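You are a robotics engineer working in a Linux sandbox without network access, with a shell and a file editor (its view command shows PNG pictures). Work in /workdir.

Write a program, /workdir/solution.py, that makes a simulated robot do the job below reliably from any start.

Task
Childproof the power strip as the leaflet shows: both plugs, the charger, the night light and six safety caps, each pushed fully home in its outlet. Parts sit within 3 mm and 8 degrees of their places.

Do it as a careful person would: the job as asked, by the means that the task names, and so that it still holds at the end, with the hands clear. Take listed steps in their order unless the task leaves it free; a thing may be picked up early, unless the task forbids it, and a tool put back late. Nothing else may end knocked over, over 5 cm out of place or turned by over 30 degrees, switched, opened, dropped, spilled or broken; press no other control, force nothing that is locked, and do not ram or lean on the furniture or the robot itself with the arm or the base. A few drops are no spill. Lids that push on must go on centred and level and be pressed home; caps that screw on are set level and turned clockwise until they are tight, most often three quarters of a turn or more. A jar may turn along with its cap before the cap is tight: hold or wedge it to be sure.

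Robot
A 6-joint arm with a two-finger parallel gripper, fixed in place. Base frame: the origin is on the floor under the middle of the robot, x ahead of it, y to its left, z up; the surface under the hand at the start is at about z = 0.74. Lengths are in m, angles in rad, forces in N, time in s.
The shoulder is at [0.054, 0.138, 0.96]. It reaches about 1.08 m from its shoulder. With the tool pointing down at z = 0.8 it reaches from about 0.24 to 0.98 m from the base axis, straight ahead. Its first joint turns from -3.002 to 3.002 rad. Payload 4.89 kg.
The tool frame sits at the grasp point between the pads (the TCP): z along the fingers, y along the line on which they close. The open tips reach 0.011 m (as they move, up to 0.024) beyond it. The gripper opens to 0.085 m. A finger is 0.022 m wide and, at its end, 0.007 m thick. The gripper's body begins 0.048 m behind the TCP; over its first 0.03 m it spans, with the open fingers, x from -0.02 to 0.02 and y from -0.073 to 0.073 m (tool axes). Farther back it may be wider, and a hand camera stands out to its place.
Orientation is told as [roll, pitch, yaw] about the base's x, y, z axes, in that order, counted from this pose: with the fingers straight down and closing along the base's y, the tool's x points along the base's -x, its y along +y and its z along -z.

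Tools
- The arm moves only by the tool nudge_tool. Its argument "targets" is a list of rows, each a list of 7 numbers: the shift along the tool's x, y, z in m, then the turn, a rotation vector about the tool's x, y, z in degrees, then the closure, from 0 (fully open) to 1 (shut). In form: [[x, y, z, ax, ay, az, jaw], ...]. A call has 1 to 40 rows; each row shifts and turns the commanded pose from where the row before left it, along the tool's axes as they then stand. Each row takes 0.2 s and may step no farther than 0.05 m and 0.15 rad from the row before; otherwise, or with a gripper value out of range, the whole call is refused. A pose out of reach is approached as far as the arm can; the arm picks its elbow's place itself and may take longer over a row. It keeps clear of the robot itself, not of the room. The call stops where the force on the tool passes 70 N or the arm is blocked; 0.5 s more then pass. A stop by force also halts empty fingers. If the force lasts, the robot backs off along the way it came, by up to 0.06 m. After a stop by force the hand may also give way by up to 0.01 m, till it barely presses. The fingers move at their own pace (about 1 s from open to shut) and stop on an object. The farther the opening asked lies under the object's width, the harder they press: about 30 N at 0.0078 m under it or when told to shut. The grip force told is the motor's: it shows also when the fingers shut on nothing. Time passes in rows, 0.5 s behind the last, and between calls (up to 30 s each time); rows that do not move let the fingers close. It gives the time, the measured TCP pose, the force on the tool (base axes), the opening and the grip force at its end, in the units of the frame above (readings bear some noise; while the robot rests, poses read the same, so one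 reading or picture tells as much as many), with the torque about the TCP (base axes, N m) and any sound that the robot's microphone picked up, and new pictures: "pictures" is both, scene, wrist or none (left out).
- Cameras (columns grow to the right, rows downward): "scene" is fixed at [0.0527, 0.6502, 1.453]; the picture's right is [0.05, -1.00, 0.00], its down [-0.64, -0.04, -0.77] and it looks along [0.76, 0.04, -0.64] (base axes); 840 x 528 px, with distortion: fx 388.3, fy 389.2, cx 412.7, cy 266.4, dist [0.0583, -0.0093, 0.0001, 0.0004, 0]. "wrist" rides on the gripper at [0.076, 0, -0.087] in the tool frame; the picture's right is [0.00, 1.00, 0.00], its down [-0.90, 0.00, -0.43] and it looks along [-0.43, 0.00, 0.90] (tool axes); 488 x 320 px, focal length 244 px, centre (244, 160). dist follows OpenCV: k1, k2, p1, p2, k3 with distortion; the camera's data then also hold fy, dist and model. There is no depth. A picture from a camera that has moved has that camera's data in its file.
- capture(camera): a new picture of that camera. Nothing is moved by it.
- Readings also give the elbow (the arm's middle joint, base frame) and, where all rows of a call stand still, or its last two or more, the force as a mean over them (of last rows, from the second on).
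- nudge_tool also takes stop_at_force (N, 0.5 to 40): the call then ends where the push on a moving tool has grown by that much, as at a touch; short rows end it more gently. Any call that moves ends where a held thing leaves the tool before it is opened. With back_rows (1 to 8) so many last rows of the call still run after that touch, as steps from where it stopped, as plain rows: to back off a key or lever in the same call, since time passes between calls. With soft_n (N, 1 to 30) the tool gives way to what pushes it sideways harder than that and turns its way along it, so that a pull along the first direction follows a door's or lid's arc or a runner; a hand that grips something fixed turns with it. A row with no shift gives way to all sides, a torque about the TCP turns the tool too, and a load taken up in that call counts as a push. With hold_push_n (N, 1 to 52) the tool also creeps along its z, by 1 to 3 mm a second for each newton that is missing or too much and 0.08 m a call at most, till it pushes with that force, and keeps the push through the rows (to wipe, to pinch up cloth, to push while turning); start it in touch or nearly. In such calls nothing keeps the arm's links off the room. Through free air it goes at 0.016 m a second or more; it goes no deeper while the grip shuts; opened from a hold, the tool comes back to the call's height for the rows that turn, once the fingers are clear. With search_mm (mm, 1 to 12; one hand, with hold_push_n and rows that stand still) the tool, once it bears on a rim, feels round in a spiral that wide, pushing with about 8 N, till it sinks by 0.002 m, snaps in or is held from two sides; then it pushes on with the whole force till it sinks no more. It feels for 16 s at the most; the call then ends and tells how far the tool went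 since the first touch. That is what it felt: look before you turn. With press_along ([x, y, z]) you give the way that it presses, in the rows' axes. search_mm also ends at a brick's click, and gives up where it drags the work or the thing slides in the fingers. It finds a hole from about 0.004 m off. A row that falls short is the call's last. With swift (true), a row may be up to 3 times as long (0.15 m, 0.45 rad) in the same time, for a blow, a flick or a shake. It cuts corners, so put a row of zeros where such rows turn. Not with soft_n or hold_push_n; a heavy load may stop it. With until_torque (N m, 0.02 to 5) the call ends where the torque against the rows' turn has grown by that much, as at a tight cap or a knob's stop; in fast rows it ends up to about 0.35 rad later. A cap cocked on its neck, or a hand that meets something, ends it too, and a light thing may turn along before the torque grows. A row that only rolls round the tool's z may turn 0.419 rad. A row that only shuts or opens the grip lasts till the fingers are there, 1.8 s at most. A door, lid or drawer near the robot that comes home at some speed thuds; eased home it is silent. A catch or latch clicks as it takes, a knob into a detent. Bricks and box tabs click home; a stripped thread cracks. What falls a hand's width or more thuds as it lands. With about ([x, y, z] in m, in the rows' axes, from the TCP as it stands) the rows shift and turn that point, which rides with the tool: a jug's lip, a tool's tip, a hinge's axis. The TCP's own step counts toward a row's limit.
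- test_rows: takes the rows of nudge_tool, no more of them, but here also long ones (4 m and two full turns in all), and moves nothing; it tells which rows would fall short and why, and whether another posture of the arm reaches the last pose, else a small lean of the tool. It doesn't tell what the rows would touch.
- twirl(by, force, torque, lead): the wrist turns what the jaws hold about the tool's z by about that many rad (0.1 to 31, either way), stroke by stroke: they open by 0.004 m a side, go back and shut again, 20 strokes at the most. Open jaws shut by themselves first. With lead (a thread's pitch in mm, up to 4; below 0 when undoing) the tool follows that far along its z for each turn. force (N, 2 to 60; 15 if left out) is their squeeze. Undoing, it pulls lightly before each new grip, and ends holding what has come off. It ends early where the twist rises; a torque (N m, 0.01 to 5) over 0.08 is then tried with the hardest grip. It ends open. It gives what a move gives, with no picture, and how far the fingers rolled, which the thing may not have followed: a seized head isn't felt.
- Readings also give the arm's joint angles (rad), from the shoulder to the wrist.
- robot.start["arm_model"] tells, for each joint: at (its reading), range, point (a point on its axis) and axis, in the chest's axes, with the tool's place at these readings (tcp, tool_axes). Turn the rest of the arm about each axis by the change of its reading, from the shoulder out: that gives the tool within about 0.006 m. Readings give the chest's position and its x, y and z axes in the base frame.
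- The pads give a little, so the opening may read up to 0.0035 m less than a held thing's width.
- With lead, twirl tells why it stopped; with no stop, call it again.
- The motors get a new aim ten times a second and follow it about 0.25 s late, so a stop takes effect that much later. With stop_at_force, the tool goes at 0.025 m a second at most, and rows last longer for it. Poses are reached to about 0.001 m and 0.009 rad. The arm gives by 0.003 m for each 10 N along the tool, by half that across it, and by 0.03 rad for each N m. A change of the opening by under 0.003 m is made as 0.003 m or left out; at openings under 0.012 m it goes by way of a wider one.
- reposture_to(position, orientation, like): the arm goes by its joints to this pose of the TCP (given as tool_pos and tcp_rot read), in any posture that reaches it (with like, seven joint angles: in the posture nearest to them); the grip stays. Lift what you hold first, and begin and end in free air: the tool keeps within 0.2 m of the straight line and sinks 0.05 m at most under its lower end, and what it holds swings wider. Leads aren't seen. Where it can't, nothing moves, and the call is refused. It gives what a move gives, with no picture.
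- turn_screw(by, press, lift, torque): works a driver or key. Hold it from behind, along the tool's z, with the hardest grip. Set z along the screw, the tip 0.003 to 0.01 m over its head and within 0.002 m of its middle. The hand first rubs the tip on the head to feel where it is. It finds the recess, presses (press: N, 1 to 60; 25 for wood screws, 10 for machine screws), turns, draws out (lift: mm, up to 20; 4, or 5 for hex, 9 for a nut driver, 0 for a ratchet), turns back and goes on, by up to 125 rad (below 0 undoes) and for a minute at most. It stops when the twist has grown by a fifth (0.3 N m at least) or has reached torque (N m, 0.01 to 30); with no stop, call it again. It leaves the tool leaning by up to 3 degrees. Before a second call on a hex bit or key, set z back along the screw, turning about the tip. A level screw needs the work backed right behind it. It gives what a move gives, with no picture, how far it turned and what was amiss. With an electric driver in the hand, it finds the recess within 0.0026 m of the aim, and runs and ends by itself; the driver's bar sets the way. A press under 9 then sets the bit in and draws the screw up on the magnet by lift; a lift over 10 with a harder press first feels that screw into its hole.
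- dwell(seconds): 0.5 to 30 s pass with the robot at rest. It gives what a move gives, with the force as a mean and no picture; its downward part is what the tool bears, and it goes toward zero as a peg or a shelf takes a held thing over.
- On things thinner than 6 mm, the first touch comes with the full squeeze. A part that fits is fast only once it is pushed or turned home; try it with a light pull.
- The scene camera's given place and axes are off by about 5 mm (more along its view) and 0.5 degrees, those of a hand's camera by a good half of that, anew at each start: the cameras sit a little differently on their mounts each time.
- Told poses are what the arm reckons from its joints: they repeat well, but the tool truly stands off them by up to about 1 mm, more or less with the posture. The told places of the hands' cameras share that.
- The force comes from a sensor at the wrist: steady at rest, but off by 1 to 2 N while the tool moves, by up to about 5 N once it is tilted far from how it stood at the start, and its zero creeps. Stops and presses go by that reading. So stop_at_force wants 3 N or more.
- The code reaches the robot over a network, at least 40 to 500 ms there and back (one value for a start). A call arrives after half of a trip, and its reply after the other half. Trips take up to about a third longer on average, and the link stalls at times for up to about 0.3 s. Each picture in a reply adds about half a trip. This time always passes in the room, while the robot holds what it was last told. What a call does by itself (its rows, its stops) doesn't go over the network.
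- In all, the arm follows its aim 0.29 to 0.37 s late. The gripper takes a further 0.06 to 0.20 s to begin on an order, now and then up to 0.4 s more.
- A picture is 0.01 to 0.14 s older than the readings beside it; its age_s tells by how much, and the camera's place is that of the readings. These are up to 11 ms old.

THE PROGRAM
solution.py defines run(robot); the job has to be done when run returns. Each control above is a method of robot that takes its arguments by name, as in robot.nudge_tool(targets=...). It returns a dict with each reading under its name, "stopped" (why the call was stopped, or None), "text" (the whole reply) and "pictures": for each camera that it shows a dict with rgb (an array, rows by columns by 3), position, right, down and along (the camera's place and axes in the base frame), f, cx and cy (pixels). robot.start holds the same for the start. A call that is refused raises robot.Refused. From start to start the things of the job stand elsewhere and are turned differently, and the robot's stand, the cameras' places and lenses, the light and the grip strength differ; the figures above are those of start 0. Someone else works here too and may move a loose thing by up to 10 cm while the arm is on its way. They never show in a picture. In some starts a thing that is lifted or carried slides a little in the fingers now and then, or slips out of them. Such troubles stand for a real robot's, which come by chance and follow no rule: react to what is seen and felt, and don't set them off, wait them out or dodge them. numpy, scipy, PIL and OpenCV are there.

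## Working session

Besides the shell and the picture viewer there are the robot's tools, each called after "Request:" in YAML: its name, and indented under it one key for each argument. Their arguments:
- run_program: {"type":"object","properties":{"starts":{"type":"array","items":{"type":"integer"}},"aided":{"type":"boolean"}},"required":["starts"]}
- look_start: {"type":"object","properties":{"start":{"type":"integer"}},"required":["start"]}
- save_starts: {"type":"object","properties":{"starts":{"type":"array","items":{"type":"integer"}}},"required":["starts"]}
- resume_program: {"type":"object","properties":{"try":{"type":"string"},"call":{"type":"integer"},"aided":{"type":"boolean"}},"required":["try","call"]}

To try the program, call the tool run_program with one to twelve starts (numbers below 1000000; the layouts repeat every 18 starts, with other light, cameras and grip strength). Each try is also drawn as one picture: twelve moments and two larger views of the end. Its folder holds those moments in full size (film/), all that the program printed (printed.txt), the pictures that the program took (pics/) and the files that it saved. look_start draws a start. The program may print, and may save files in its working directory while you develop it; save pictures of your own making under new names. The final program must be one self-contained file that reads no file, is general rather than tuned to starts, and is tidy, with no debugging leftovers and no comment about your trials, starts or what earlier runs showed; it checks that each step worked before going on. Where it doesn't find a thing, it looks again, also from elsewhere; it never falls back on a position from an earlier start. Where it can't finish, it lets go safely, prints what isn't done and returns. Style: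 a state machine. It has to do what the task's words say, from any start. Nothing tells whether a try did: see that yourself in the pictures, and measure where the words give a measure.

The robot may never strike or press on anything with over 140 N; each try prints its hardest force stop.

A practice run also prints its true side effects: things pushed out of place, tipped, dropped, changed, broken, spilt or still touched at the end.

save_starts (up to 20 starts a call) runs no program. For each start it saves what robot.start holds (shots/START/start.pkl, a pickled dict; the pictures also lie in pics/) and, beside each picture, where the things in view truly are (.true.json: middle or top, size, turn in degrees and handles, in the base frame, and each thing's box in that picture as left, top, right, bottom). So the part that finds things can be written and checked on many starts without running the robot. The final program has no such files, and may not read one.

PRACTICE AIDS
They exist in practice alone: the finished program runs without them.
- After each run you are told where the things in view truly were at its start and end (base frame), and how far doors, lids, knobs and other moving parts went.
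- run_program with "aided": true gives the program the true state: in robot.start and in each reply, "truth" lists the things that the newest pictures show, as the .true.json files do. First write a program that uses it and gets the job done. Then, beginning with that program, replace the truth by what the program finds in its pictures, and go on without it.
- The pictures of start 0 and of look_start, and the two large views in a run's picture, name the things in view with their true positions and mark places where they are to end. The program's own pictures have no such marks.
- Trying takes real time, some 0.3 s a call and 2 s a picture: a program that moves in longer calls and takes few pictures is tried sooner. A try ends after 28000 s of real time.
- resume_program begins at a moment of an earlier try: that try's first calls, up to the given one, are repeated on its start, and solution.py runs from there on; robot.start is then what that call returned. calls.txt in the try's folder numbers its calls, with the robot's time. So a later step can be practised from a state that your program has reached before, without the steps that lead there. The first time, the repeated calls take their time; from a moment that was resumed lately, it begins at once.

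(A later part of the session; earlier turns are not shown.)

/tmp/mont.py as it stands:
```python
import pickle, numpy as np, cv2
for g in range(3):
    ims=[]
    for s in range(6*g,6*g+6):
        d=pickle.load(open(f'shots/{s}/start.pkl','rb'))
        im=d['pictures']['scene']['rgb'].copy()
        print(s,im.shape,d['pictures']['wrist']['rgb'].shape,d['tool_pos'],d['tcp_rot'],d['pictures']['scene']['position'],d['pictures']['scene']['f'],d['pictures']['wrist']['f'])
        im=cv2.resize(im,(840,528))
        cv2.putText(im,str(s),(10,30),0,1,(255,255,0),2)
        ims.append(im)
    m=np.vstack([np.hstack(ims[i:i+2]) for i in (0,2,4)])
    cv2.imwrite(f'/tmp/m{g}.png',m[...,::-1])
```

```bash
cd /workdir; cat src/d_view.py src/e_fit.py
```

```text
# ---------------------------------------------------------------------------------------------- pictures

def soft(x):
    return np.clip(0.5 + x, 0, 1)


def disc(radius):
    return cv2.getStructuringElement(cv2.MORPH_ELLIPSE, (2 * radius + 1, 2 * radius + 1))


def sample(image, pixels, outside=None):
    pixels = np.asarray(pixels, np.float32)
    border = cv2.BORDER_REPLICATE if outside is None else cv2.BORDER_CONSTANT
    return cv2.remap(image, pixels[..., 0], pixels[..., 1], cv2.INTER_LINEAR, borderMode=border, borderValue=outside or 0)


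def paint(mask, pixels, value=1):
    hull = cv2.convexHull(np.clip(pixels * 8, -3e4, 3e4).astype(np.int32))
    cv2.fillConvexPoly(mask, hull, value, cv2.LINE_8, 3)


@dataclass
class Mount:
    """What is learnt about a camera: its error on its mount and its colour cast."""
    error: np.ndarray = field(default_factory=lambda: np.eye(4))
    gain: np.ndarray = field(default_factory=lambda: np.ones(3, np.float32))


class View:
    """A picture with its camera; for the hand camera also the tool's pose and opening."""

    def __init__(self, picture, mount, tool=None, width=None):
        self.raw, self.mount, self.tool, self.width = np.asarray(picture["rgb"]), mount, tool, width
        axes = np.array([picture["right"], picture["down"], picture["along"]]).T
        self.told = pose(Rotation.from_matrix(axes).as_matrix(), picture["position"])
        self.focal = np.array([picture["f"], picture.get("fy", picture["f"])])
        self.centre = np.array([picture["cx"], picture["cy"]]) - 0.5
        self.lens = np.asarray(picture.get("dist", (0, 0)))[:2]
        self.shape = self.raw.shape[:2]
        self.refresh()

    def refresh(self):
        self.pose = self.told @ self.mount.error
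        self.eye = self.pose[:3, 3]
        self.rgb = self.raw.astype(np.float32) * self.mount.gain
        self.maps = None

    def project(self, points, camera=None):
        camera = self.pose if camera is None else camera
        c = (np.asarray(points) - camera[:3, 3]) @ camera[:3, :3]
        n = c[..., :2] / np.maximum(c[..., 2:], 1e-3)
        r2 = np.minimum(np.sum(n * n, -1, keepdims=True), 2.5)
        return n * (1 + self.lens[0] * r2 + self.lens[1] * r2 * r2) * self.focal + self.centre

    def rays(self, pixels):
        seen = n = (np.asarray(pixels, float) - self.centre) / self.focal
        for _ in range(4):
            r2 = np.sum(n * n, -1, keepdims=True)
            n = seen / (1 + self.lens[0] * r2 + self.lens[1] * r2 * r2)
        return unit(np.concatenate([n, np.ones_like(n[..., :1])], -1) @ self.pose[:3, :3].T)

    def at_height(self, pixels, z):
        d = self.rays(pixels)
        return self.eye + d * (z - self.eye[2]) / np.minimum(d[..., 2:], -1e-3)

    def scale(self, point):
        """Pixels for each metre at this point."""
        return self.focal[0] / max((point - self.eye) @ self.pose[:3, 2], 1e-3)

    def contains(self, pixels, margin=0):
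        return np.all((pixels >= margin) & (pixels <= np.array(self.shape[::-1]) - 1 - margin), -1)

    def cover(self, pieces, T, grow=0):
        """The pixels that these pieces take up."""
        mask = np.zeros(self.shape, np.uint8)
        for piece in pieces:
            points = apply(T, piece.skin)
            depth = (points - self.eye) @ self.pose[:3, 2]
            near = depth < 0.01
            if near.all():
                continue
            if near.any():
                s = ((depth[~near, None] - 0.01) / (depth[~near, None] - depth[near]))[..., None]
                cut = points[~near, None] * (1 - s) + points[near] * s
                points = np.vstack([points[~near], cut.reshape(-1, 3)])
            paint(mask, self.project(points))
        return (cv2.dilate(mask, disc(grow)) if grow else mask) > 0

    def colour(self, name):
        """For each pixel, from 0 to 1, how well it has the named colour."""
        if self.maps is None:
            rgb = cv2.GaussianBlur(self.rgb, (0, 0), 0.7)
            red, green, blue = np.moveaxis(np.log(rgb + 6), -1, 0)
            a, b, light = red - green, green - blue, rgb.mean(2)
            wood = soft((a + b - 0.36) / 0.1) * soft((0.48 - a) / 0.1) * soft((0.72 - b) / 0.1) * soft((a - 0.05) / 0.1)
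            wood *= soft((b - 0.12) / 0.1)
            small = cv2.resize(np.dstack([wood * light, wood]), None, fx=0.125, fy=0.125, interpolation=cv2.INTER_AREA)
            near, far = (cv2.GaussianBlur(small, (0, 0), s) for s in (3, 15))
            level = near + 0.05 * far + np.float32([1e-3 * np.median(light), 1e-3])
            level = light / cv2.resize(level[..., 0] / level[..., 1], self.shape[::-1])
            plain = soft((0.33 - a - b) / 0.1) * soft((0.25 - np.abs(a)) / 0.1) * soft((0.28 - np.abs(b)) / 0.1)
            yellow = soft((b - 0.78) / 0.2)
            self.maps = {
                "wood": wood * soft((level - 0.3) / 0.1), "plain": plain, "light": light, "level": level,
                "white": plain * soft((level - 0.66) / 0.15),
                "black": np.maximum(plain * soft((0.85 - level) / 0.15), soft((0.4 - level) / 0.1) * soft((0.45 - np.abs(a)) / 0.1)),
                "yellow": yellow * soft((0.36 - a) / 0.1), "brass": soft((b - 0.66) / 0.2),
                "teal": soft((-a - 0.35) / 0.3) * soft((b + 0.2) / 0.1),
                "blue": soft((-a - 0.25) / 0.2) * soft((-b - 0.22) / 0.1),
                "pink": soft((a - b - 0.4) / 0.3) * soft((0.02 - b) / 0.1),
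                "red": soft((a - 0.7) / 0.2) * soft((b + 0.1) / 0.1),
                "hand": self.cover(finger_pieces(self.width), self.tool, 3) if self.tool is not None else np.zeros(self.shape, bool)}
        return self.maps[name]


def plane_grid(frame, u_range, v_range, step):
    """Points on the frame's xy plane; rows run along v and columns along u."""
    u, v = np.meshgrid(np.arange(u_range[0], u_range[1] + step / 2, step), np.arange(v_range[0], v_range[1] + step / 2, step))
    return apply(frame, np.stack([u, v, 0 * u], -1))


def peak(score):
    """Column, row (between pixels) and height of a score map's highest point."""
    _, best, _, (x, y) = cv2.minMaxLoc(score)
    if not (0 < x < score.shape[1] - 1 and 0 < y < score.shape[0] - 1):
        return np.array([x, y], float), 0.0
    offset = [(a - c) / (2 * (a - 2 * b + c) - 1e-9) for a, b, c in (score[y, x - 1:x + 2], score[y - 1:y + 2, x])]
    return np.array([x, y]) + offset, best


# -------------------------------------------------------------------------------------------- the strip
# Its frame lies on its top: x (u) points along it to the switch and y (v) across it to the back row.

STRIP_HEIGHT = 0.032
STRIP_BODY = Piece((18, 0, -16), (324, 120, 32), 3)
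STRIP_SWITCH = Piece((161, 0, 2), (22, 30, 6))
STRIP_TABS = [Piece((u, 0, -29), (24, 24, 6)) for u in (-154, 190)]
OUTLETS = {(row, column): np.array([(column - 2) * 0.056, v, 0.0])
           for row, v in (("front", -0.029), ("back", 0.029)) for column in range(5)}
FACE = Piece((0, -2.6, 0), (36.3, 33.5, 16), 8)
HOLES = [Piece((-6.35, 0, 0), (2.6, 7.7, 2)), Piece((6.35, 0, 0), (2.6, 7.7, 2)), Piece((0, -11.9, 0), (4.7, 4.7, 4.7), 2.35)]


def outlet_pattern(points, pixel):
    """The brightness of an empty outlet at these points of its own frame."""
    face = soft(-FACE.distance(points) / pixel)
    hole = np.max([soft(-h.distance(points) / pixel) for h in HOLES], 0)
    return (0.48 + 0.52 * face - 0.9 * hole).astype(np.float32)


def find_strip(view, top, around=(0.4, 0.0), span=1.0):
    """The strip's frame from one picture, by its ten white faces and its red switch; None if it isn't there."""
    step = 0.004
    grid = plane_grid(pose(p=(*around[:2], top)), (-span, span), (-span, span), step)
    pixels = view.project(grid)
    bright = np.log(view.colour("light") + 10).astype(np.float32)
    flat = sample(bright, pixels)
    plain = sample(view.colour("plain"), pixels, 0.0)
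    local = plane_grid(np.eye(4), (-0.152, 0.152), (-0.152, 0.152), step)
    best = (0.5, None)
    for yaw in np.arange(0, 180, 3) * DEG:
        p = local @ turn(Z * yaw)
        body = ((np.abs(p[..., 0]) < 0.14) & (np.abs(p[..., 1]) < 0.056)).astype(np.float32)
        cell = np.stack([(p[..., 0] + 0.028) % 0.056 - 0.028, np.abs(p[..., 1]) - 0.029 - 0.0026, p[..., 2]], -1)
        pattern = soft(-FACE.distance(cell) / step).astype(np.float32)
        pattern = (pattern - (pattern * body).sum() / body.sum()) * body
        mean, square, share = (cv2.filter2D(image, -1, body / body.sum()) for image in (flat, flat * flat, plain))
        score = cv2.filter2D(flat, -1, pattern / np.sqrt((pattern ** 2).sum() * body.sum()))
        score *= soft((share - 0.7) / 0.3) / np.sqrt(np.maximum(square - mean * mean, 0) + 0.01)
        (x, y), height = peak(score)
        if height > best[0]:
            best = (height, pose(turn(Z * yaw), grid[0, 0] + step * np.array([x, y, 0])))
    if best[1] is None:
        return None
    ends = [turned(best[1], Z * a) for a in (0, np.pi)]
    red = [sample(view.colour("red"), view.project(plane_grid(T, (0.14, 0.185), (-0.025, 0.025), 0.002)), 0.0).mean() for T in ends]
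    if max(red) < 0.03:
        return None
    frame = ends[int(np.argmax(red))]
    return shifted(frame, 0.0026 * frame[:3, 1])


def find_outlet(view, strip, place, reach):
    """Where the picture shows this outlet's middle, and how like an empty outlet it looks there (to 1)."""
    frame, step = strip @ pose(p=place), 0.0005
    inner = plane_grid(np.eye(4), (-0.022, 0.022), (-0.0235, 0.0185), step)
    own = view.project(apply(frame, inner[::6, ::6]))
    if not view.contains(own, 2).all() or sample(view.colour("hand").astype(np.float32), own).any():
        return None, 0.0
    pixels = view.project(plane_grid(frame, (-0.022 - reach, 0.022 + reach), (-0.0235 - reach, 0.0185 + reach), step))
    pattern = cv2.GaussianBlur(outlet_pattern(inner, step), (0, 0), 0.7 / view.scale(frame[:3, 3]) / step)
    shift, score = peak(cv2.matchTemplate(sample(view.rgb.mean(2), pixels), pattern, cv2.TM_CCOEFF_NORMED))
    return view.project(apply(frame, [*(shift * step - reach), 0])), score


def outlet_sightings(views, strip, reach):
    found = [(view, place, *find_outlet(view, strip, place, reach)) for view in views for place in OUTLETS.values()]
    return [(view, place, pixel) for view, place, pixel, score in found if score > 0.8]


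def calibrate(views, strip, mount, top, doubt):
    """Fit the strip's frame and the hand camera's mount to the outlets seen; gives the frame and the misfit in pixels.

    The strip's top is known to lie at the height top, give or take doubt.
    """
    misfit = np.inf
    for reach in (0.02, 0.004):
        seen = outlet_sightings(views, strip, reach)
        if len(seen) < 6:
            return strip, np.inf

        def unpack(x, start=strip):
            return pose(turn(x[3:6]), x[:3]), shifted(turned(start, Z * x[9]), x[6:9])

        def residual(x, seen=seen):
            error, frame = unpack(x)
            off = [view.project(apply(frame, place), view.told @ error) - pixel for view, place, pixel in seen]
            return np.r_[np.ravel(off), x[:3] / 0.008, x[3:6] / 0.012, np.full(9, (frame[2, 3] - top) / doubt / 3)]

        first = np.r_[mount.error[:3, 3], rotvec(mount.error), np.zeros(4)]
        fit = least_squares(residual, first, loss="soft_l1", f_scale=0.7, x_scale=0.001)
        mount.error, strip = unpack(fit.x)
        misfit = np.sqrt(np.mean(fit.fun[:2 * len(seen)] ** 2))
        for view in views:
            view.refresh()
    return strip, misfit


def balance_white(views, strip, mount):
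    """Take the camera's colour cast from the outlets' faces."""
    spots = apply(strip, [place + [u, 0.008, 0] for place in OUTLETS.values() for u in (-0.012, 0, 0.012)])
    colours = []
    for view in views:
        pixels = view.project(spots)
        colours += list(sample(view.raw, pixels[None])[0][view.contains(pixels, 2)])
    red, green, blue = np.median(np.array(colours) / np.mean(colours, 1, keepdims=True).clip(1), 0)
    mount.gain = np.float32([1.02 / red, 1.005 / green, 0.975 / blue])


# ------------------------------------------------------------------------------------ fitting a part

DARK_RIM = 0.00045  # a glossy black edge mirrors its background, so it looks this much smaller


def outline(view, pieces, T, spacing=2.5):
    """Points on the part's visible outline, their outward normals in the picture and their pieces' numbers."""
    eye = apply(inverse(T), view.eye)
    points, normals, owners = [], [], []
    for number, piece in enumerate(pieces):
        if not piece.sharp:
            continue
        pixels = view.project(apply(T, piece.core))
        hull = cv2.convexHull(pixels.astype(np.float32), returnPoints=False)[:, 0]
        a, b = piece.core[hull], piece.core[np.roll(hull, -1)]
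        out = unit(np.cross(a - eye, b - eye))
        out *= np.sign(np.sum(out * (a - piece.centre), 1, keepdims=True))
        counts = (np.linalg.norm(pixels[hull] - pixels[np.roll(hull, -1)], axis=1) / spacing).astype(int)
        side = np.repeat(np.arange(len(hull)), counts)
        s = np.concatenate([(np.arange(n) + 0.5) / max(n, 1) for n in counts])[:, None]
        p, n = a[side] * (1 - s) + b[side] * s, out[side]
        if piece.radius > 0.002:
            p, n = np.vstack([p, a]), np.vstack([n, unit(out + np.roll(out, 1, 0))])
        p = p + (piece.radius - (DARK_RIM if piece.colour == "black" else 0)) * n
        seen = np.ones(len(p), bool)
        for other in pieces:
            if other is not piece:
                seen &= ~other.blocks(eye, p) & (other.distance(p) > -0.0002)
        points.append(p[seen])
        normals.append(n[seen])
        owners.append(np.full(seen.sum(), number))
    points, normals, owners = np.vstack(points), np.vstack(normals), np.concatenate(owners)
    world = apply(T, points)
    pixels = view.project(world)
    normals = unit(view.project(apply(T, points + 0.0002 * normals)) - pixels)
    seen = view.contains(pixels, 4)
    if view.tool is not None:
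        to_tool = inverse(view.tool)
        for piece in finger_pieces(view.width):
            seen &= ~piece.blocks(apply(to_tool, view.eye), apply(to_tool, world))
    return points[seen], normals[seen], owners[seen]


def find_edges(view, pieces, T, reach):
    """Outline points with the pixels where the picture shows them, and which of them were found."""
    points, normals, owners = outline(view, pieces, T)
    pixels = view.project(apply(T, points))
    if len(points) == 0:
        return points, normals, pixels, np.zeros(0, bool)
    offsets = np.arange(-2 * reach - 6, 2 * reach + 7) / 2
    lines = pixels[:, None] + offsets[:, None] * normals[:, None]
    rgb = sample(view.rgb, lines)
    own = np.zeros(lines.shape[:2], np.float32)
    free = np.ones(len(points), bool)
    for number in set(owners):
        rows, colour = owners == number, pieces[number].colour
        own[rows] = sample(view.colour(colour), lines[rows])
        beyond = apply(inverse(T), view.eye + 2 * view.rays(pixels[rows] + 1.5 * normals[rows]))
        for other in pieces:
            if other.colour == colour and other is not pieces[number]:
                free[rows] &= ~other.blocks(apply(inverse(T), view.eye), beyond)
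    if view.tool is not None and pieces[0].colour == "black":
        free &= sample(view.colour("hand").astype(np.float32), pixels[None])[0] < 0.5
    step = np.linalg.norm(rgb[:, 8:-4] - rgb[:, 4:-8], axis=2)
    leaves = np.maximum(own[:, 2:-10], own[:, 4:-8]) - np.minimum(own[:, 10:-2], own[:, 12:])
    score = step * np.clip(leaves, 0, 1) * np.exp(-0.5 * (offsets[6:-6] / reach) ** 2)
    best, rows = score.argmax(1), np.arange(len(points))
    near = best[:, None] + 6 + np.arange(-4, 5)
    profile = rgb[rows[:, None], near]
    contrast = profile[:, :2].mean(1) - profile[:, -2:].mean(1)
    inside = np.einsum("ijk,ik->ij", profile - profile[:, -2:].mean(1, keepdims=True), contrast)
    inside = np.clip(inside / np.maximum(np.sum(contrast ** 2, 1, keepdims=True), 1), 0, 1)
    offset = offsets[best + 6] + 0.5 * (inside.sum(1) - 4.5)
    found = score[rows, best] > 10
    return points[free], normals[free], (pixels + offset[:, None] * normals)[free], found[free]


def stiffness(axes, shift, spin):
    """A prior on a pose: how far it may shift along, and turn about, the three axes (columns)."""
    K = np.zeros((6, 6))
    K[:3, :3], K[3:, 3:] = (axes / shift).T, (axes / spin).T
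    return K


def refine(views, pieces, T, prior, K, reaches=(6, 4, 2, 2)):
    """Pull the pose onto the edges in the pictures; also gives the share of the outline that then fits."""
    middle, share = pieces[0].centre, 0.0
    for reach in reaches:
        edges = [find_edges(view, pieces, T, reach) for view in views]
        for _ in range(3):
            pivot = apply(T, middle)
            rows, errors = [], []
            for view, (points, normals, pixels, found) in zip(views, edges):
                world, n = apply(T, points[found]), normals[found]
                c = (world - view.eye) @ view.pose[:3, :3]
                slope = np.c_[n, -np.sum(n * c[:, :2], 1) / c[:, 2]] * view.focal[0] / c[:, 2:] @ view.pose[:3, :3].T
                rows.append(np.c_[slope, np.cross(world - pivot, slope)])
                errors.append(np.sum(n * (pixels[found] - view.project(world)), 1))
            J, e = np.vstack(rows), np.concatenate(errors)
            w = 0.7 / np.sqrt(1 + (e / (0.3 * reach)) ** 2)
            back = np.r_[apply(prior, middle) - pivot, rotvec(prior[:3, :3] @ T[:3, :3].T)]
            move = np.linalg.lstsq(np.vstack([J * w[:, None], K]), np.r_[e * w, K @ back], rcond=None)[0]
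            T = shifted(turned(T, move[3:], pivot), move[:3])
        share = np.sum(np.exp(-0.5 * (e / 0.9) ** 2)) / max(sum(len(found) for *_, found in edges), 12)
    return T, share


class Patch:
    """The part of a picture round a point, for comparing a part's silhouette with the colours there."""

    def __init__(self, view, pieces, point, unknown):
        self.view, self.pieces = view, pieces
        half = int(min(0.05 * view.scale(point), 130))
        self.corner = np.round(view.project(point)).astype(int) - half
        rows, columns = np.mgrid[:2 * half, :2 * half]
        pixels = np.dstack([columns, rows]) + self.corner
        known = sample((~(unknown | view.colour("hand"))).astype(np.float32), pixels, 0.0)
        self.colours = list(dict.fromkeys(piece.colour for piece in pieces))
        self.gain = [known * (2 * sample(view.colour(c), pixels) - (0.6 if c == "brass" else 1)) for c in self.colours]
        self.area = (0.03 * view.scale(point)) ** 2

    def match(self, T):
        """Pixels of the right colour under the silhouette less those of a wrong one, as a share of a part's usual area."""
        mask = np.zeros(self.gain[0].shape, np.uint8)
        for piece in sorted(self.pieces, key=lambda p: -np.linalg.norm(apply(T, p.centre) - self.view.eye)):
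            paint(mask, self.view.project(apply(T, piece.skin)) - self.corner, 1 + self.colours.index(piece.colour))
        return sum(gain[mask == 1 + i].sum() * (3 if c == "brass" else 1)
                   for i, (c, gain) in enumerate(zip(self.colours, self.gain))) / self.area
```

```bash
cd /workdir; cat src/g_arm.py src/h_space.py dev/t7.py dev/lib.py dev/mont.py dev/crop.py
```

```text
# ------------------------------------------------------------------------------------------------ the arm

class Trouble(Exception):
    """A step didn't go as planned."""


class Arm:
    """The robot's controls in terms of poses."""
    OPEN = 0.085

    def __init__(self, robot):
        self.robot, self.mount = robot, Mount()
        self.heard = ""
        self.read(robot.start)
        self.aim, self.opening = self.tool, self.OPEN

    def read(self, reply):
        self.tool = pose(Rotation.from_euler("xyz", reply["tcp_rot"]).as_matrix() @ TOOL_DOWN, reply["tool_pos"])
        self.width, self.squeeze = reply["grip_width"], reply["gripper_force"]
        self.stopped = reply.get("stopped")
        self.heard += str(reply.get("heard") or "")

    def follow(self, poses, **options):
        """Go through these poses, or as far as the robot's own stops allow."""
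        closure = float(np.clip(1 - self.opening / self.OPEN, 0, 1))
        for first in range(0, len(poses), 40):
            rows = []
            for T in poses[first:first + 40]:
                step = inverse(self.aim) @ T
                rows.append([*step[:3, 3].tolist(), *(rotvec(step) / DEG).tolist(), closure])
                self.aim = T
            try:
                self.read(self.robot.nudge_tool(targets=rows, **options))
            except self.robot.Refused as refusal:
                self.aim = self.tool
                raise Trouble(f"the robot refused a move: {refusal}")
            if self.stopped or "hold_push_n" in options:
                self.aim = self.tool
                return

    def travel(self, poses):
        """Go through these poses in free air and check that the arm got there."""
        self.follow(poses)
        distance, angle = apart(self.tool, poses[-1])
        if self.stopped or distance > 0.01 or angle > 0.06:
            self.aim = self.tool
            raise Trouble(f"a move fell short: {self.stopped}")

    def shift(self, by, step=0.02):
        self.travel(between(self.aim, shifted(self.aim, by), step))

    def settle(self):
        """Take out what is left between the measured pose and the aim."""
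        goal = self.aim
        for _ in range(2):
            shift, spin = goal[:3, 3] - self.tool[:3, 3], rotvec(goal @ inverse(self.tool))
            if np.abs(shift).max() < 0.00065 and np.abs(spin).max() < 0.006:
                return
            self.follow(between(goal, shifted(turned(goal, spin), shift)))
            self.aim = goal

    def feel_down(self, depth, force):
        """Go down until the hand meets something; tells whether it did."""
        self.follow(between(self.aim, shifted(self.aim, -Z * depth), 0.003), stop_at_force=force)
        return bool(self.stopped)

    def push_down(self, force, rows, **options):
        self.follow([self.aim] * rows, hold_push_n=force, press_along=(-self.aim[2, :3]).tolist(), **options)

    def set_opening(self, opening):
        self.opening = opening
        self.follow([self.aim])

    def lowest_tip(self, tool=None):
        """The middle of the finger tips' lowest edge."""
        tool = self.tool if tool is None else tool
        return apply(tool, [np.clip(-tool[2, 0] * 0.1, -0.0105, 0.0105), 0, tip_depth(self.width)])

    def picture(self):
        return View(self.robot.capture(camera="wrist")["pictures"]["wrist"], self.mount, self.tool, self.width)

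    def scene(self):
        return View(self.robot.capture(camera="scene")["pictures"]["scene"], Mount())


# ------------------------------------------------------------------------- free space, ways and viewpoints

CAMERA_PLACE, CAMERA_SIGHT = np.array([0.076, 0, -0.087]), unit(np.array([-0.33, 0, 0.944]))


class Space:
    """The table top and the solids on it, as they bear on the arm."""

    def __init__(self, kinematics, floor, solids):
        self.kinematics, self.floor = kinematics, floor
        self.solids = [(piece, inverse(T), apply(T, piece.centre), np.linalg.norm(piece.half)) for piece, T in solids]

    def distance(self, points, radii=0.0):
        """For groups of balls (n x m x 3): the least gap of each group to the solids, up to about 3 cm."""
        radii = np.broadcast_to(radii, points.shape[:2])
        middle = points.mean(1)
        size = (np.linalg.norm(points - middle[:, None], axis=2) + radii).max(1)
        gap = np.full(len(points), 0.03)
        for piece, to_piece, *_ in self.solids:
            near = piece.distance(apply(to_piece, middle)) < size + 0.03
            if near.any():
                gap[near] = np.minimum(gap[near], (piece.distance(apply(to_piece, points[near])) - radii[near]).min(1))
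        return gap

    def clearance(self, poses, width, load=None):
        """For tool poses: the room left to the arm's limits, and the gap round the arm (and the points of its load)."""
        poses = np.asarray(poses).reshape(-1, 4, 4)
        q, room = self.kinematics.solve(poses)
        gap = np.full(len(poses), -1.0)
        good = room > 0
        if good.any():
            T = poses[good]
            centres, radii = hand_balls(round(width, 3))
            if load is not None:
                centres, radii = np.vstack([centres, load]), np.r_[radii, np.zeros(len(load))]
            hand = centres @ T[:, :3, :3].transpose(0, 2, 1) + T[:, None, :3, 3]
            pads = centres[:, 2] > -0.04
            side, elbow, wrist, link, _ = self.kinematics.frames(q[good])
            bend = wrist + self.kinematics.offset * side
            arm = np.stack([bend + self.kinematics.link * link, bend + 0.05 * link, bend - 0.02 * link, (bend + wrist) / 2,
                            wrist - 0.02 * side, 0.75 * wrist + 0.25 * elbow, 0.5 * (wrist + elbow)], 1)
            groups = [(hand[:, pads], radii[pads]), (hand[:, ~pads], radii[~pads]), (arm, 0.065)]
            gaps = [self.distance(p, r) for p, r in groups] + [(p[..., 2] - r).min(1) - self.floor for p, r in groups[1:]]
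            low = (groups[0][0][..., 2] - groups[0][1]).min(1) - self.floor
            gap[good] = np.min(gaps + [np.where(low > -0.009, 0.03, low)], 0)
        return room, gap

    def passable(self, poses, width, load, margin):
        """Whether the arm can go through these poses; near their ends it may be as tight as it is there."""
        poses = np.array(poses)
        q, _ = self.kinematics.solve(poses)
        room, gap = self.clearance(poses, width, load)
        if room[1:].min() <= 0 or np.abs(np.diff(q, axis=0)).max() > 0.45:
            return False
        centres = hand_balls(round(width, 3))[0] if load is None else np.vstack([hand_balls(round(width, 3))[0], load])
        gap = np.minimum(gap, (poses[:, 2, :3] @ centres.T + poses[:, 2, 3:]).min(1) - self.floor)
        along = np.r_[0, np.cumsum(np.linalg.norm(np.diff(poses[:, :3, 3], axis=0), axis=1))]
        need = np.minimum(margin, np.minimum(gap[0] + 0.1 * along, gap[-1] + 0.1 * (along[-1] - along)) - 0.002)
        return bool(np.all(gap[1:] >= need[1:]))

    def swing(self, A, B, straight, pace):
        """Poses from A (left out) to B with the joints turning evenly; if straight, the TCP keeps to the line."""
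        q = self.kinematics.solve([A, B])[0]
        count = int(max(np.abs(q[1] - q[0]).max() / (0.14 * pace), apart(A, B)[0] / (0.045 * pace))) + 1
        while True:
            s = np.linspace(0, 1, count + 1)[:, None]
            poses = self.kinematics.frames(q[0] + s * (q[1] - q[0]))[-1]
            if straight:
                poses[:, :3, 3] = A[:3, 3] + s * (B[:3, 3] - A[:3, 3])
            poses[0], poses[-1] = A, B
            steps = np.array([apart(a, b) for a, b in zip(poses, poses[1:])])
            excess = (steps / [0.045 * pace, 0.14 * pace]).max()
            if excess <= 1:
                return list(poses[1:])
            if count > 400:
                return None
            count = int(count * min(excess, 1.5)) + 1

    def over(self, T, height):
        """A pose above T, at least this high, drawn in toward the robot as far as the reach demands."""
        up = shifted(T, Z * max(0.0, height - T[2, 3]))
        inward = -heading(bearing(T[:3, 3] - self.kinematics.origin))
        options = [shifted(up, inward * d) for d in np.arange(0, 0.3, 0.01)]
        return options[int(np.argmax(self.kinematics.solve(options)[1] > 0.01))]

    def way(self, A, B, width, load=None):
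        """A clear way for the tool from A to B, as low as will do; None if there is none."""
        pace = 1.0 if load is None else 0.6
        heights = self.floor + np.array([0, 0.08, 0.11, 0.15, 0.2, 0.27, 0.35])
        for margin, height, straight in itertools.product((0.02, 0.008), heights, (True, False)):
            a, b = self.over(A, height), self.over(B, height)
            middle = self.swing(a, b, straight, pace)
            if middle is None:
                continue
            rise = between(A, a, 0.04 * pace) if apart(A, a)[0] > 0.001 else []
            fall = between(b, B, 0.03 * pace) if apart(B, b)[0] > 0.001 else []
            poses = rise + middle + fall + ([] if fall else [B])
            fine = [A] + [T for pair in zip([A] + poses, poses) for T in between(*pair, 0.012, 0.08)]
            if self.passable(fine, width, load, margin):
                return poses
        return None

    def viewpoints(self, target, distance, here, cost, margin=0.015):
        """Tool poses from which the hand camera sees the target, the best first; cost rates the directions to it."""
        axes = np.array([tool_axes(yaw * DEG, pitch * DEG, roll * DEG) for yaw in range(-180, 180, 15)
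                         for pitch in range(-40, 61, 10) for roll in (-30, 0, 30)])
        sight = axes @ CAMERA_SIGHT
        poses = np.tile(np.eye(4), (len(axes), 1, 1))
        poses[:, :3, :3], poses[:, :3, 3] = axes, target - distance * sight - axes @ CAMERA_PLACE
        room, gap = self.clearance(poses, Arm.OPEN)
        rays = target - np.linspace(0.035, distance, 10)[:, None] * sight[:, None]
        hidden = np.clip(0.015 - self.distance(rays), 0, 0.03) * 100
        travel = np.abs(self.kinematics.solve(poses)[0] - self.kinematics.solve(here)[0]).max(1)
        total = cost(sight, axes) + hidden + 0.15 * travel + 0.3 * np.abs(axes[:, 2, 1]) + 3 * np.clip(0.1 - room, 0, 1)
        usable = (room > 0.02) & (gap > margin) & (poses[:, 2, 3] > self.floor + 0.06)
        return [poses[i] for i in np.argsort(total) if usable[i]]

import pickle
def run(robot):
    arm=Arm(robot); kin=Kinematics(robot.start); log={'start':robot.start,'views':[]}
    strip=find_strip(View(robot.start['pictures']['scene'],Mount()),.772); log['strip']=strip
    sp=Space(kin,.74,[(Piece((0,0,40),(3000,3000,140)),strip),(Piece((0,320,120),(900,400,300)),strip)])
    def go(ps):
        for T in ps[:6]:
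            w=sp.way(arm.aim,T,.085)
            if w: arm.travel(w); break
        else: print('no way'); return
        c=robot.capture(camera='wrist'); log['views'].append((c['pictures']['wrist'],arm.tool,arm.width,c.get('truth')))
    for u,v in ((0,-.04),(-.3,-.17),(-.33,.12),(0,.1),(.33,.1),(.3,-.17),(0,-.2)):
        cost=lambda s,a: 2*np.abs(-s[:,2]-np.cos(.3))+.8*np.linalg.norm(unit(a[:,:,1]*[1,1,0])+strip[:3,0],axis=1)+3*(1+s[:,2])
        go(sp.viewpoints(apply(strip,[u,v,-.032]),.42,arm.aim,cost))
    pickle.dump(log,open('log.pkl','wb'))
import glob, pickle, sys, time, json, os
for _f in sorted(glob.glob('/workdir/src/[a-y]_*.py')): exec(compile(open(_f).read(),_f,'exec'))
np.set_printoptions(precision=4,suppress=True,linewidth=200)
def tool_of(r): return pose(Rotation.from_euler('xyz',r['tcp_rot']).as_matrix()@TOOL_DOWN,r['tool_pos'])
def S(s): return pickle.load(open(f'/workdir/shots/{s}/start.pkl','rb'))
def draw(view,pieces,T,half=50,sc=4):
    c=np.round(view.project(apply(T,pieces[0].centre))).astype(int)
    im=cv2.copyMakeBorder(view.raw,400,400,400,400,0); c=np.clip(c,-300,700)
    im=im[c[1]+400-half:c[1]+400+half,c[0]+400-half:c[0]+400+half]
    im=cv2.resize(im,None,fx=sc,fy=sc,interpolation=cv2.INTER_CUBIC)
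    allp=[Piece(p.centre/MM,p.half*2/MM,p.radius/MM,p.colour) for p in pieces]
    P,n,o=outline(view,allp,T)
    for q in view.project(apply(T,P)):
        q=(q-c+half+.5)*sc-.5; cv2.circle(im,tuple(np.round(q).astype(int).tolist()),1,(255,0,0),-1)
    return im
def sheet(ims,cols,out='/tmp/a.png'):
    ims=list(ims)
    while len(ims)%cols: ims.append(np.zeros_like(ims[0]))
    cv2.imwrite(out,np.vstack([np.hstack(ims[i:i+cols]) for i in range(0,len(ims),cols)])[...,::-1])
import sys, cv2, numpy as np
# usage: mont.py out cols scale files...
out,cols,sc=sys.argv[1],int(sys.argv[2]),float(sys.argv[3])
ims=[]
for f in sys.argv[4:]:
    im=cv2.imread(f); im=cv2.resize(im,None,fx=sc,fy=sc,interpolation=cv2.INTER_CUBIC if sc>1 else cv2.INTER_AREA)
    cv2.putText(im,f.split('/')[-1][:-4],(4,14),0,0.5,(0,255,255),1); ims.append(im)
h=max(i.shape[0] for i in ims); w=max(i.shape[1] for i in ims)
ims=[cv2.copyMakeBorder(i,0,h-i.shape[0],0,w-i.shape[1],0) for i in ims]
while len(ims)%cols: ims.append(np.zeros_like(ims[0]))
cv2.imwrite(out,np.vstack([np.hstack(ims[i:i+cols]) for i in range(0,len(ims),cols)]))
import sys, cv2, numpy as np
# usage: crop.py out cols half scale file:u:v ...
out,cols,h,sc=sys.argv[1],int(sys.argv[2]),int(sys.argv[3]),float(sys.argv[4])
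ims=[]
for a in sys.argv[5:]:
    f,u,v=a.split(':'); u,v=int(u),int(v)
    im=cv2.copyMakeBorder(cv2.imread(f),h,h,h,h,0)[v:v+2*h,u:u+2*h]
    im=cv2.resize(im,None,fx=sc,fy=sc,interpolation=cv2.INTER_CUBIC)
    cv2.putText(im,f.split('/')[-1][:-4],(4,14),0,0.5,(0,255,255),1); ims.append(im)
while len(ims)%cols: ims.append(np.zeros_like(ims[0]))
cv2.imwrite(out,np.vstack([np.hstack(ims[i:i+cols]) for i in range(0,len(ims),cols)]))
```

```bash
cd /workdir; ls runs/009_start3 runs/009_start3/pics; python3 dev/mont.py /tmp/a.png 3 1 runs/009_start3/pics/*wrist.png; cat runs/009_start3/calls.txt | head -30
```

```text
runs/009_start3:
calls.txt
film
film.png
log.pkl
pics
printed.txt
solution.py

runs/009_start3/pics:
000_scene.json
000_scene.png
000_wrist.json
000_wrist.png
003_wrist.json
003_wrist.png
005_wrist.json
005_wrist.png
008_wrist.json
008_wrist.png
010_wrist.json
010_wrist.png
013_wrist.json
013_wrist.png
015_wrist.json
015_wrist.png
018_wrist.json
018_wrist.png
1 6.0 s nudge_tool
2 6.3 s capture
3 9.0 s nudge_tool
4 9.3 s capture
5 11.5 s nudge_tool
6 11.8 s capture
7 14.7 s nudge_tool
8 14.9 s capture
9 17.2 s nudge_tool
10 17.4 s capture
11 19.9 s nudge_tool
12 20.1 s capture
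13 22.8 s nudge_tool
14 23.2 s capture
```

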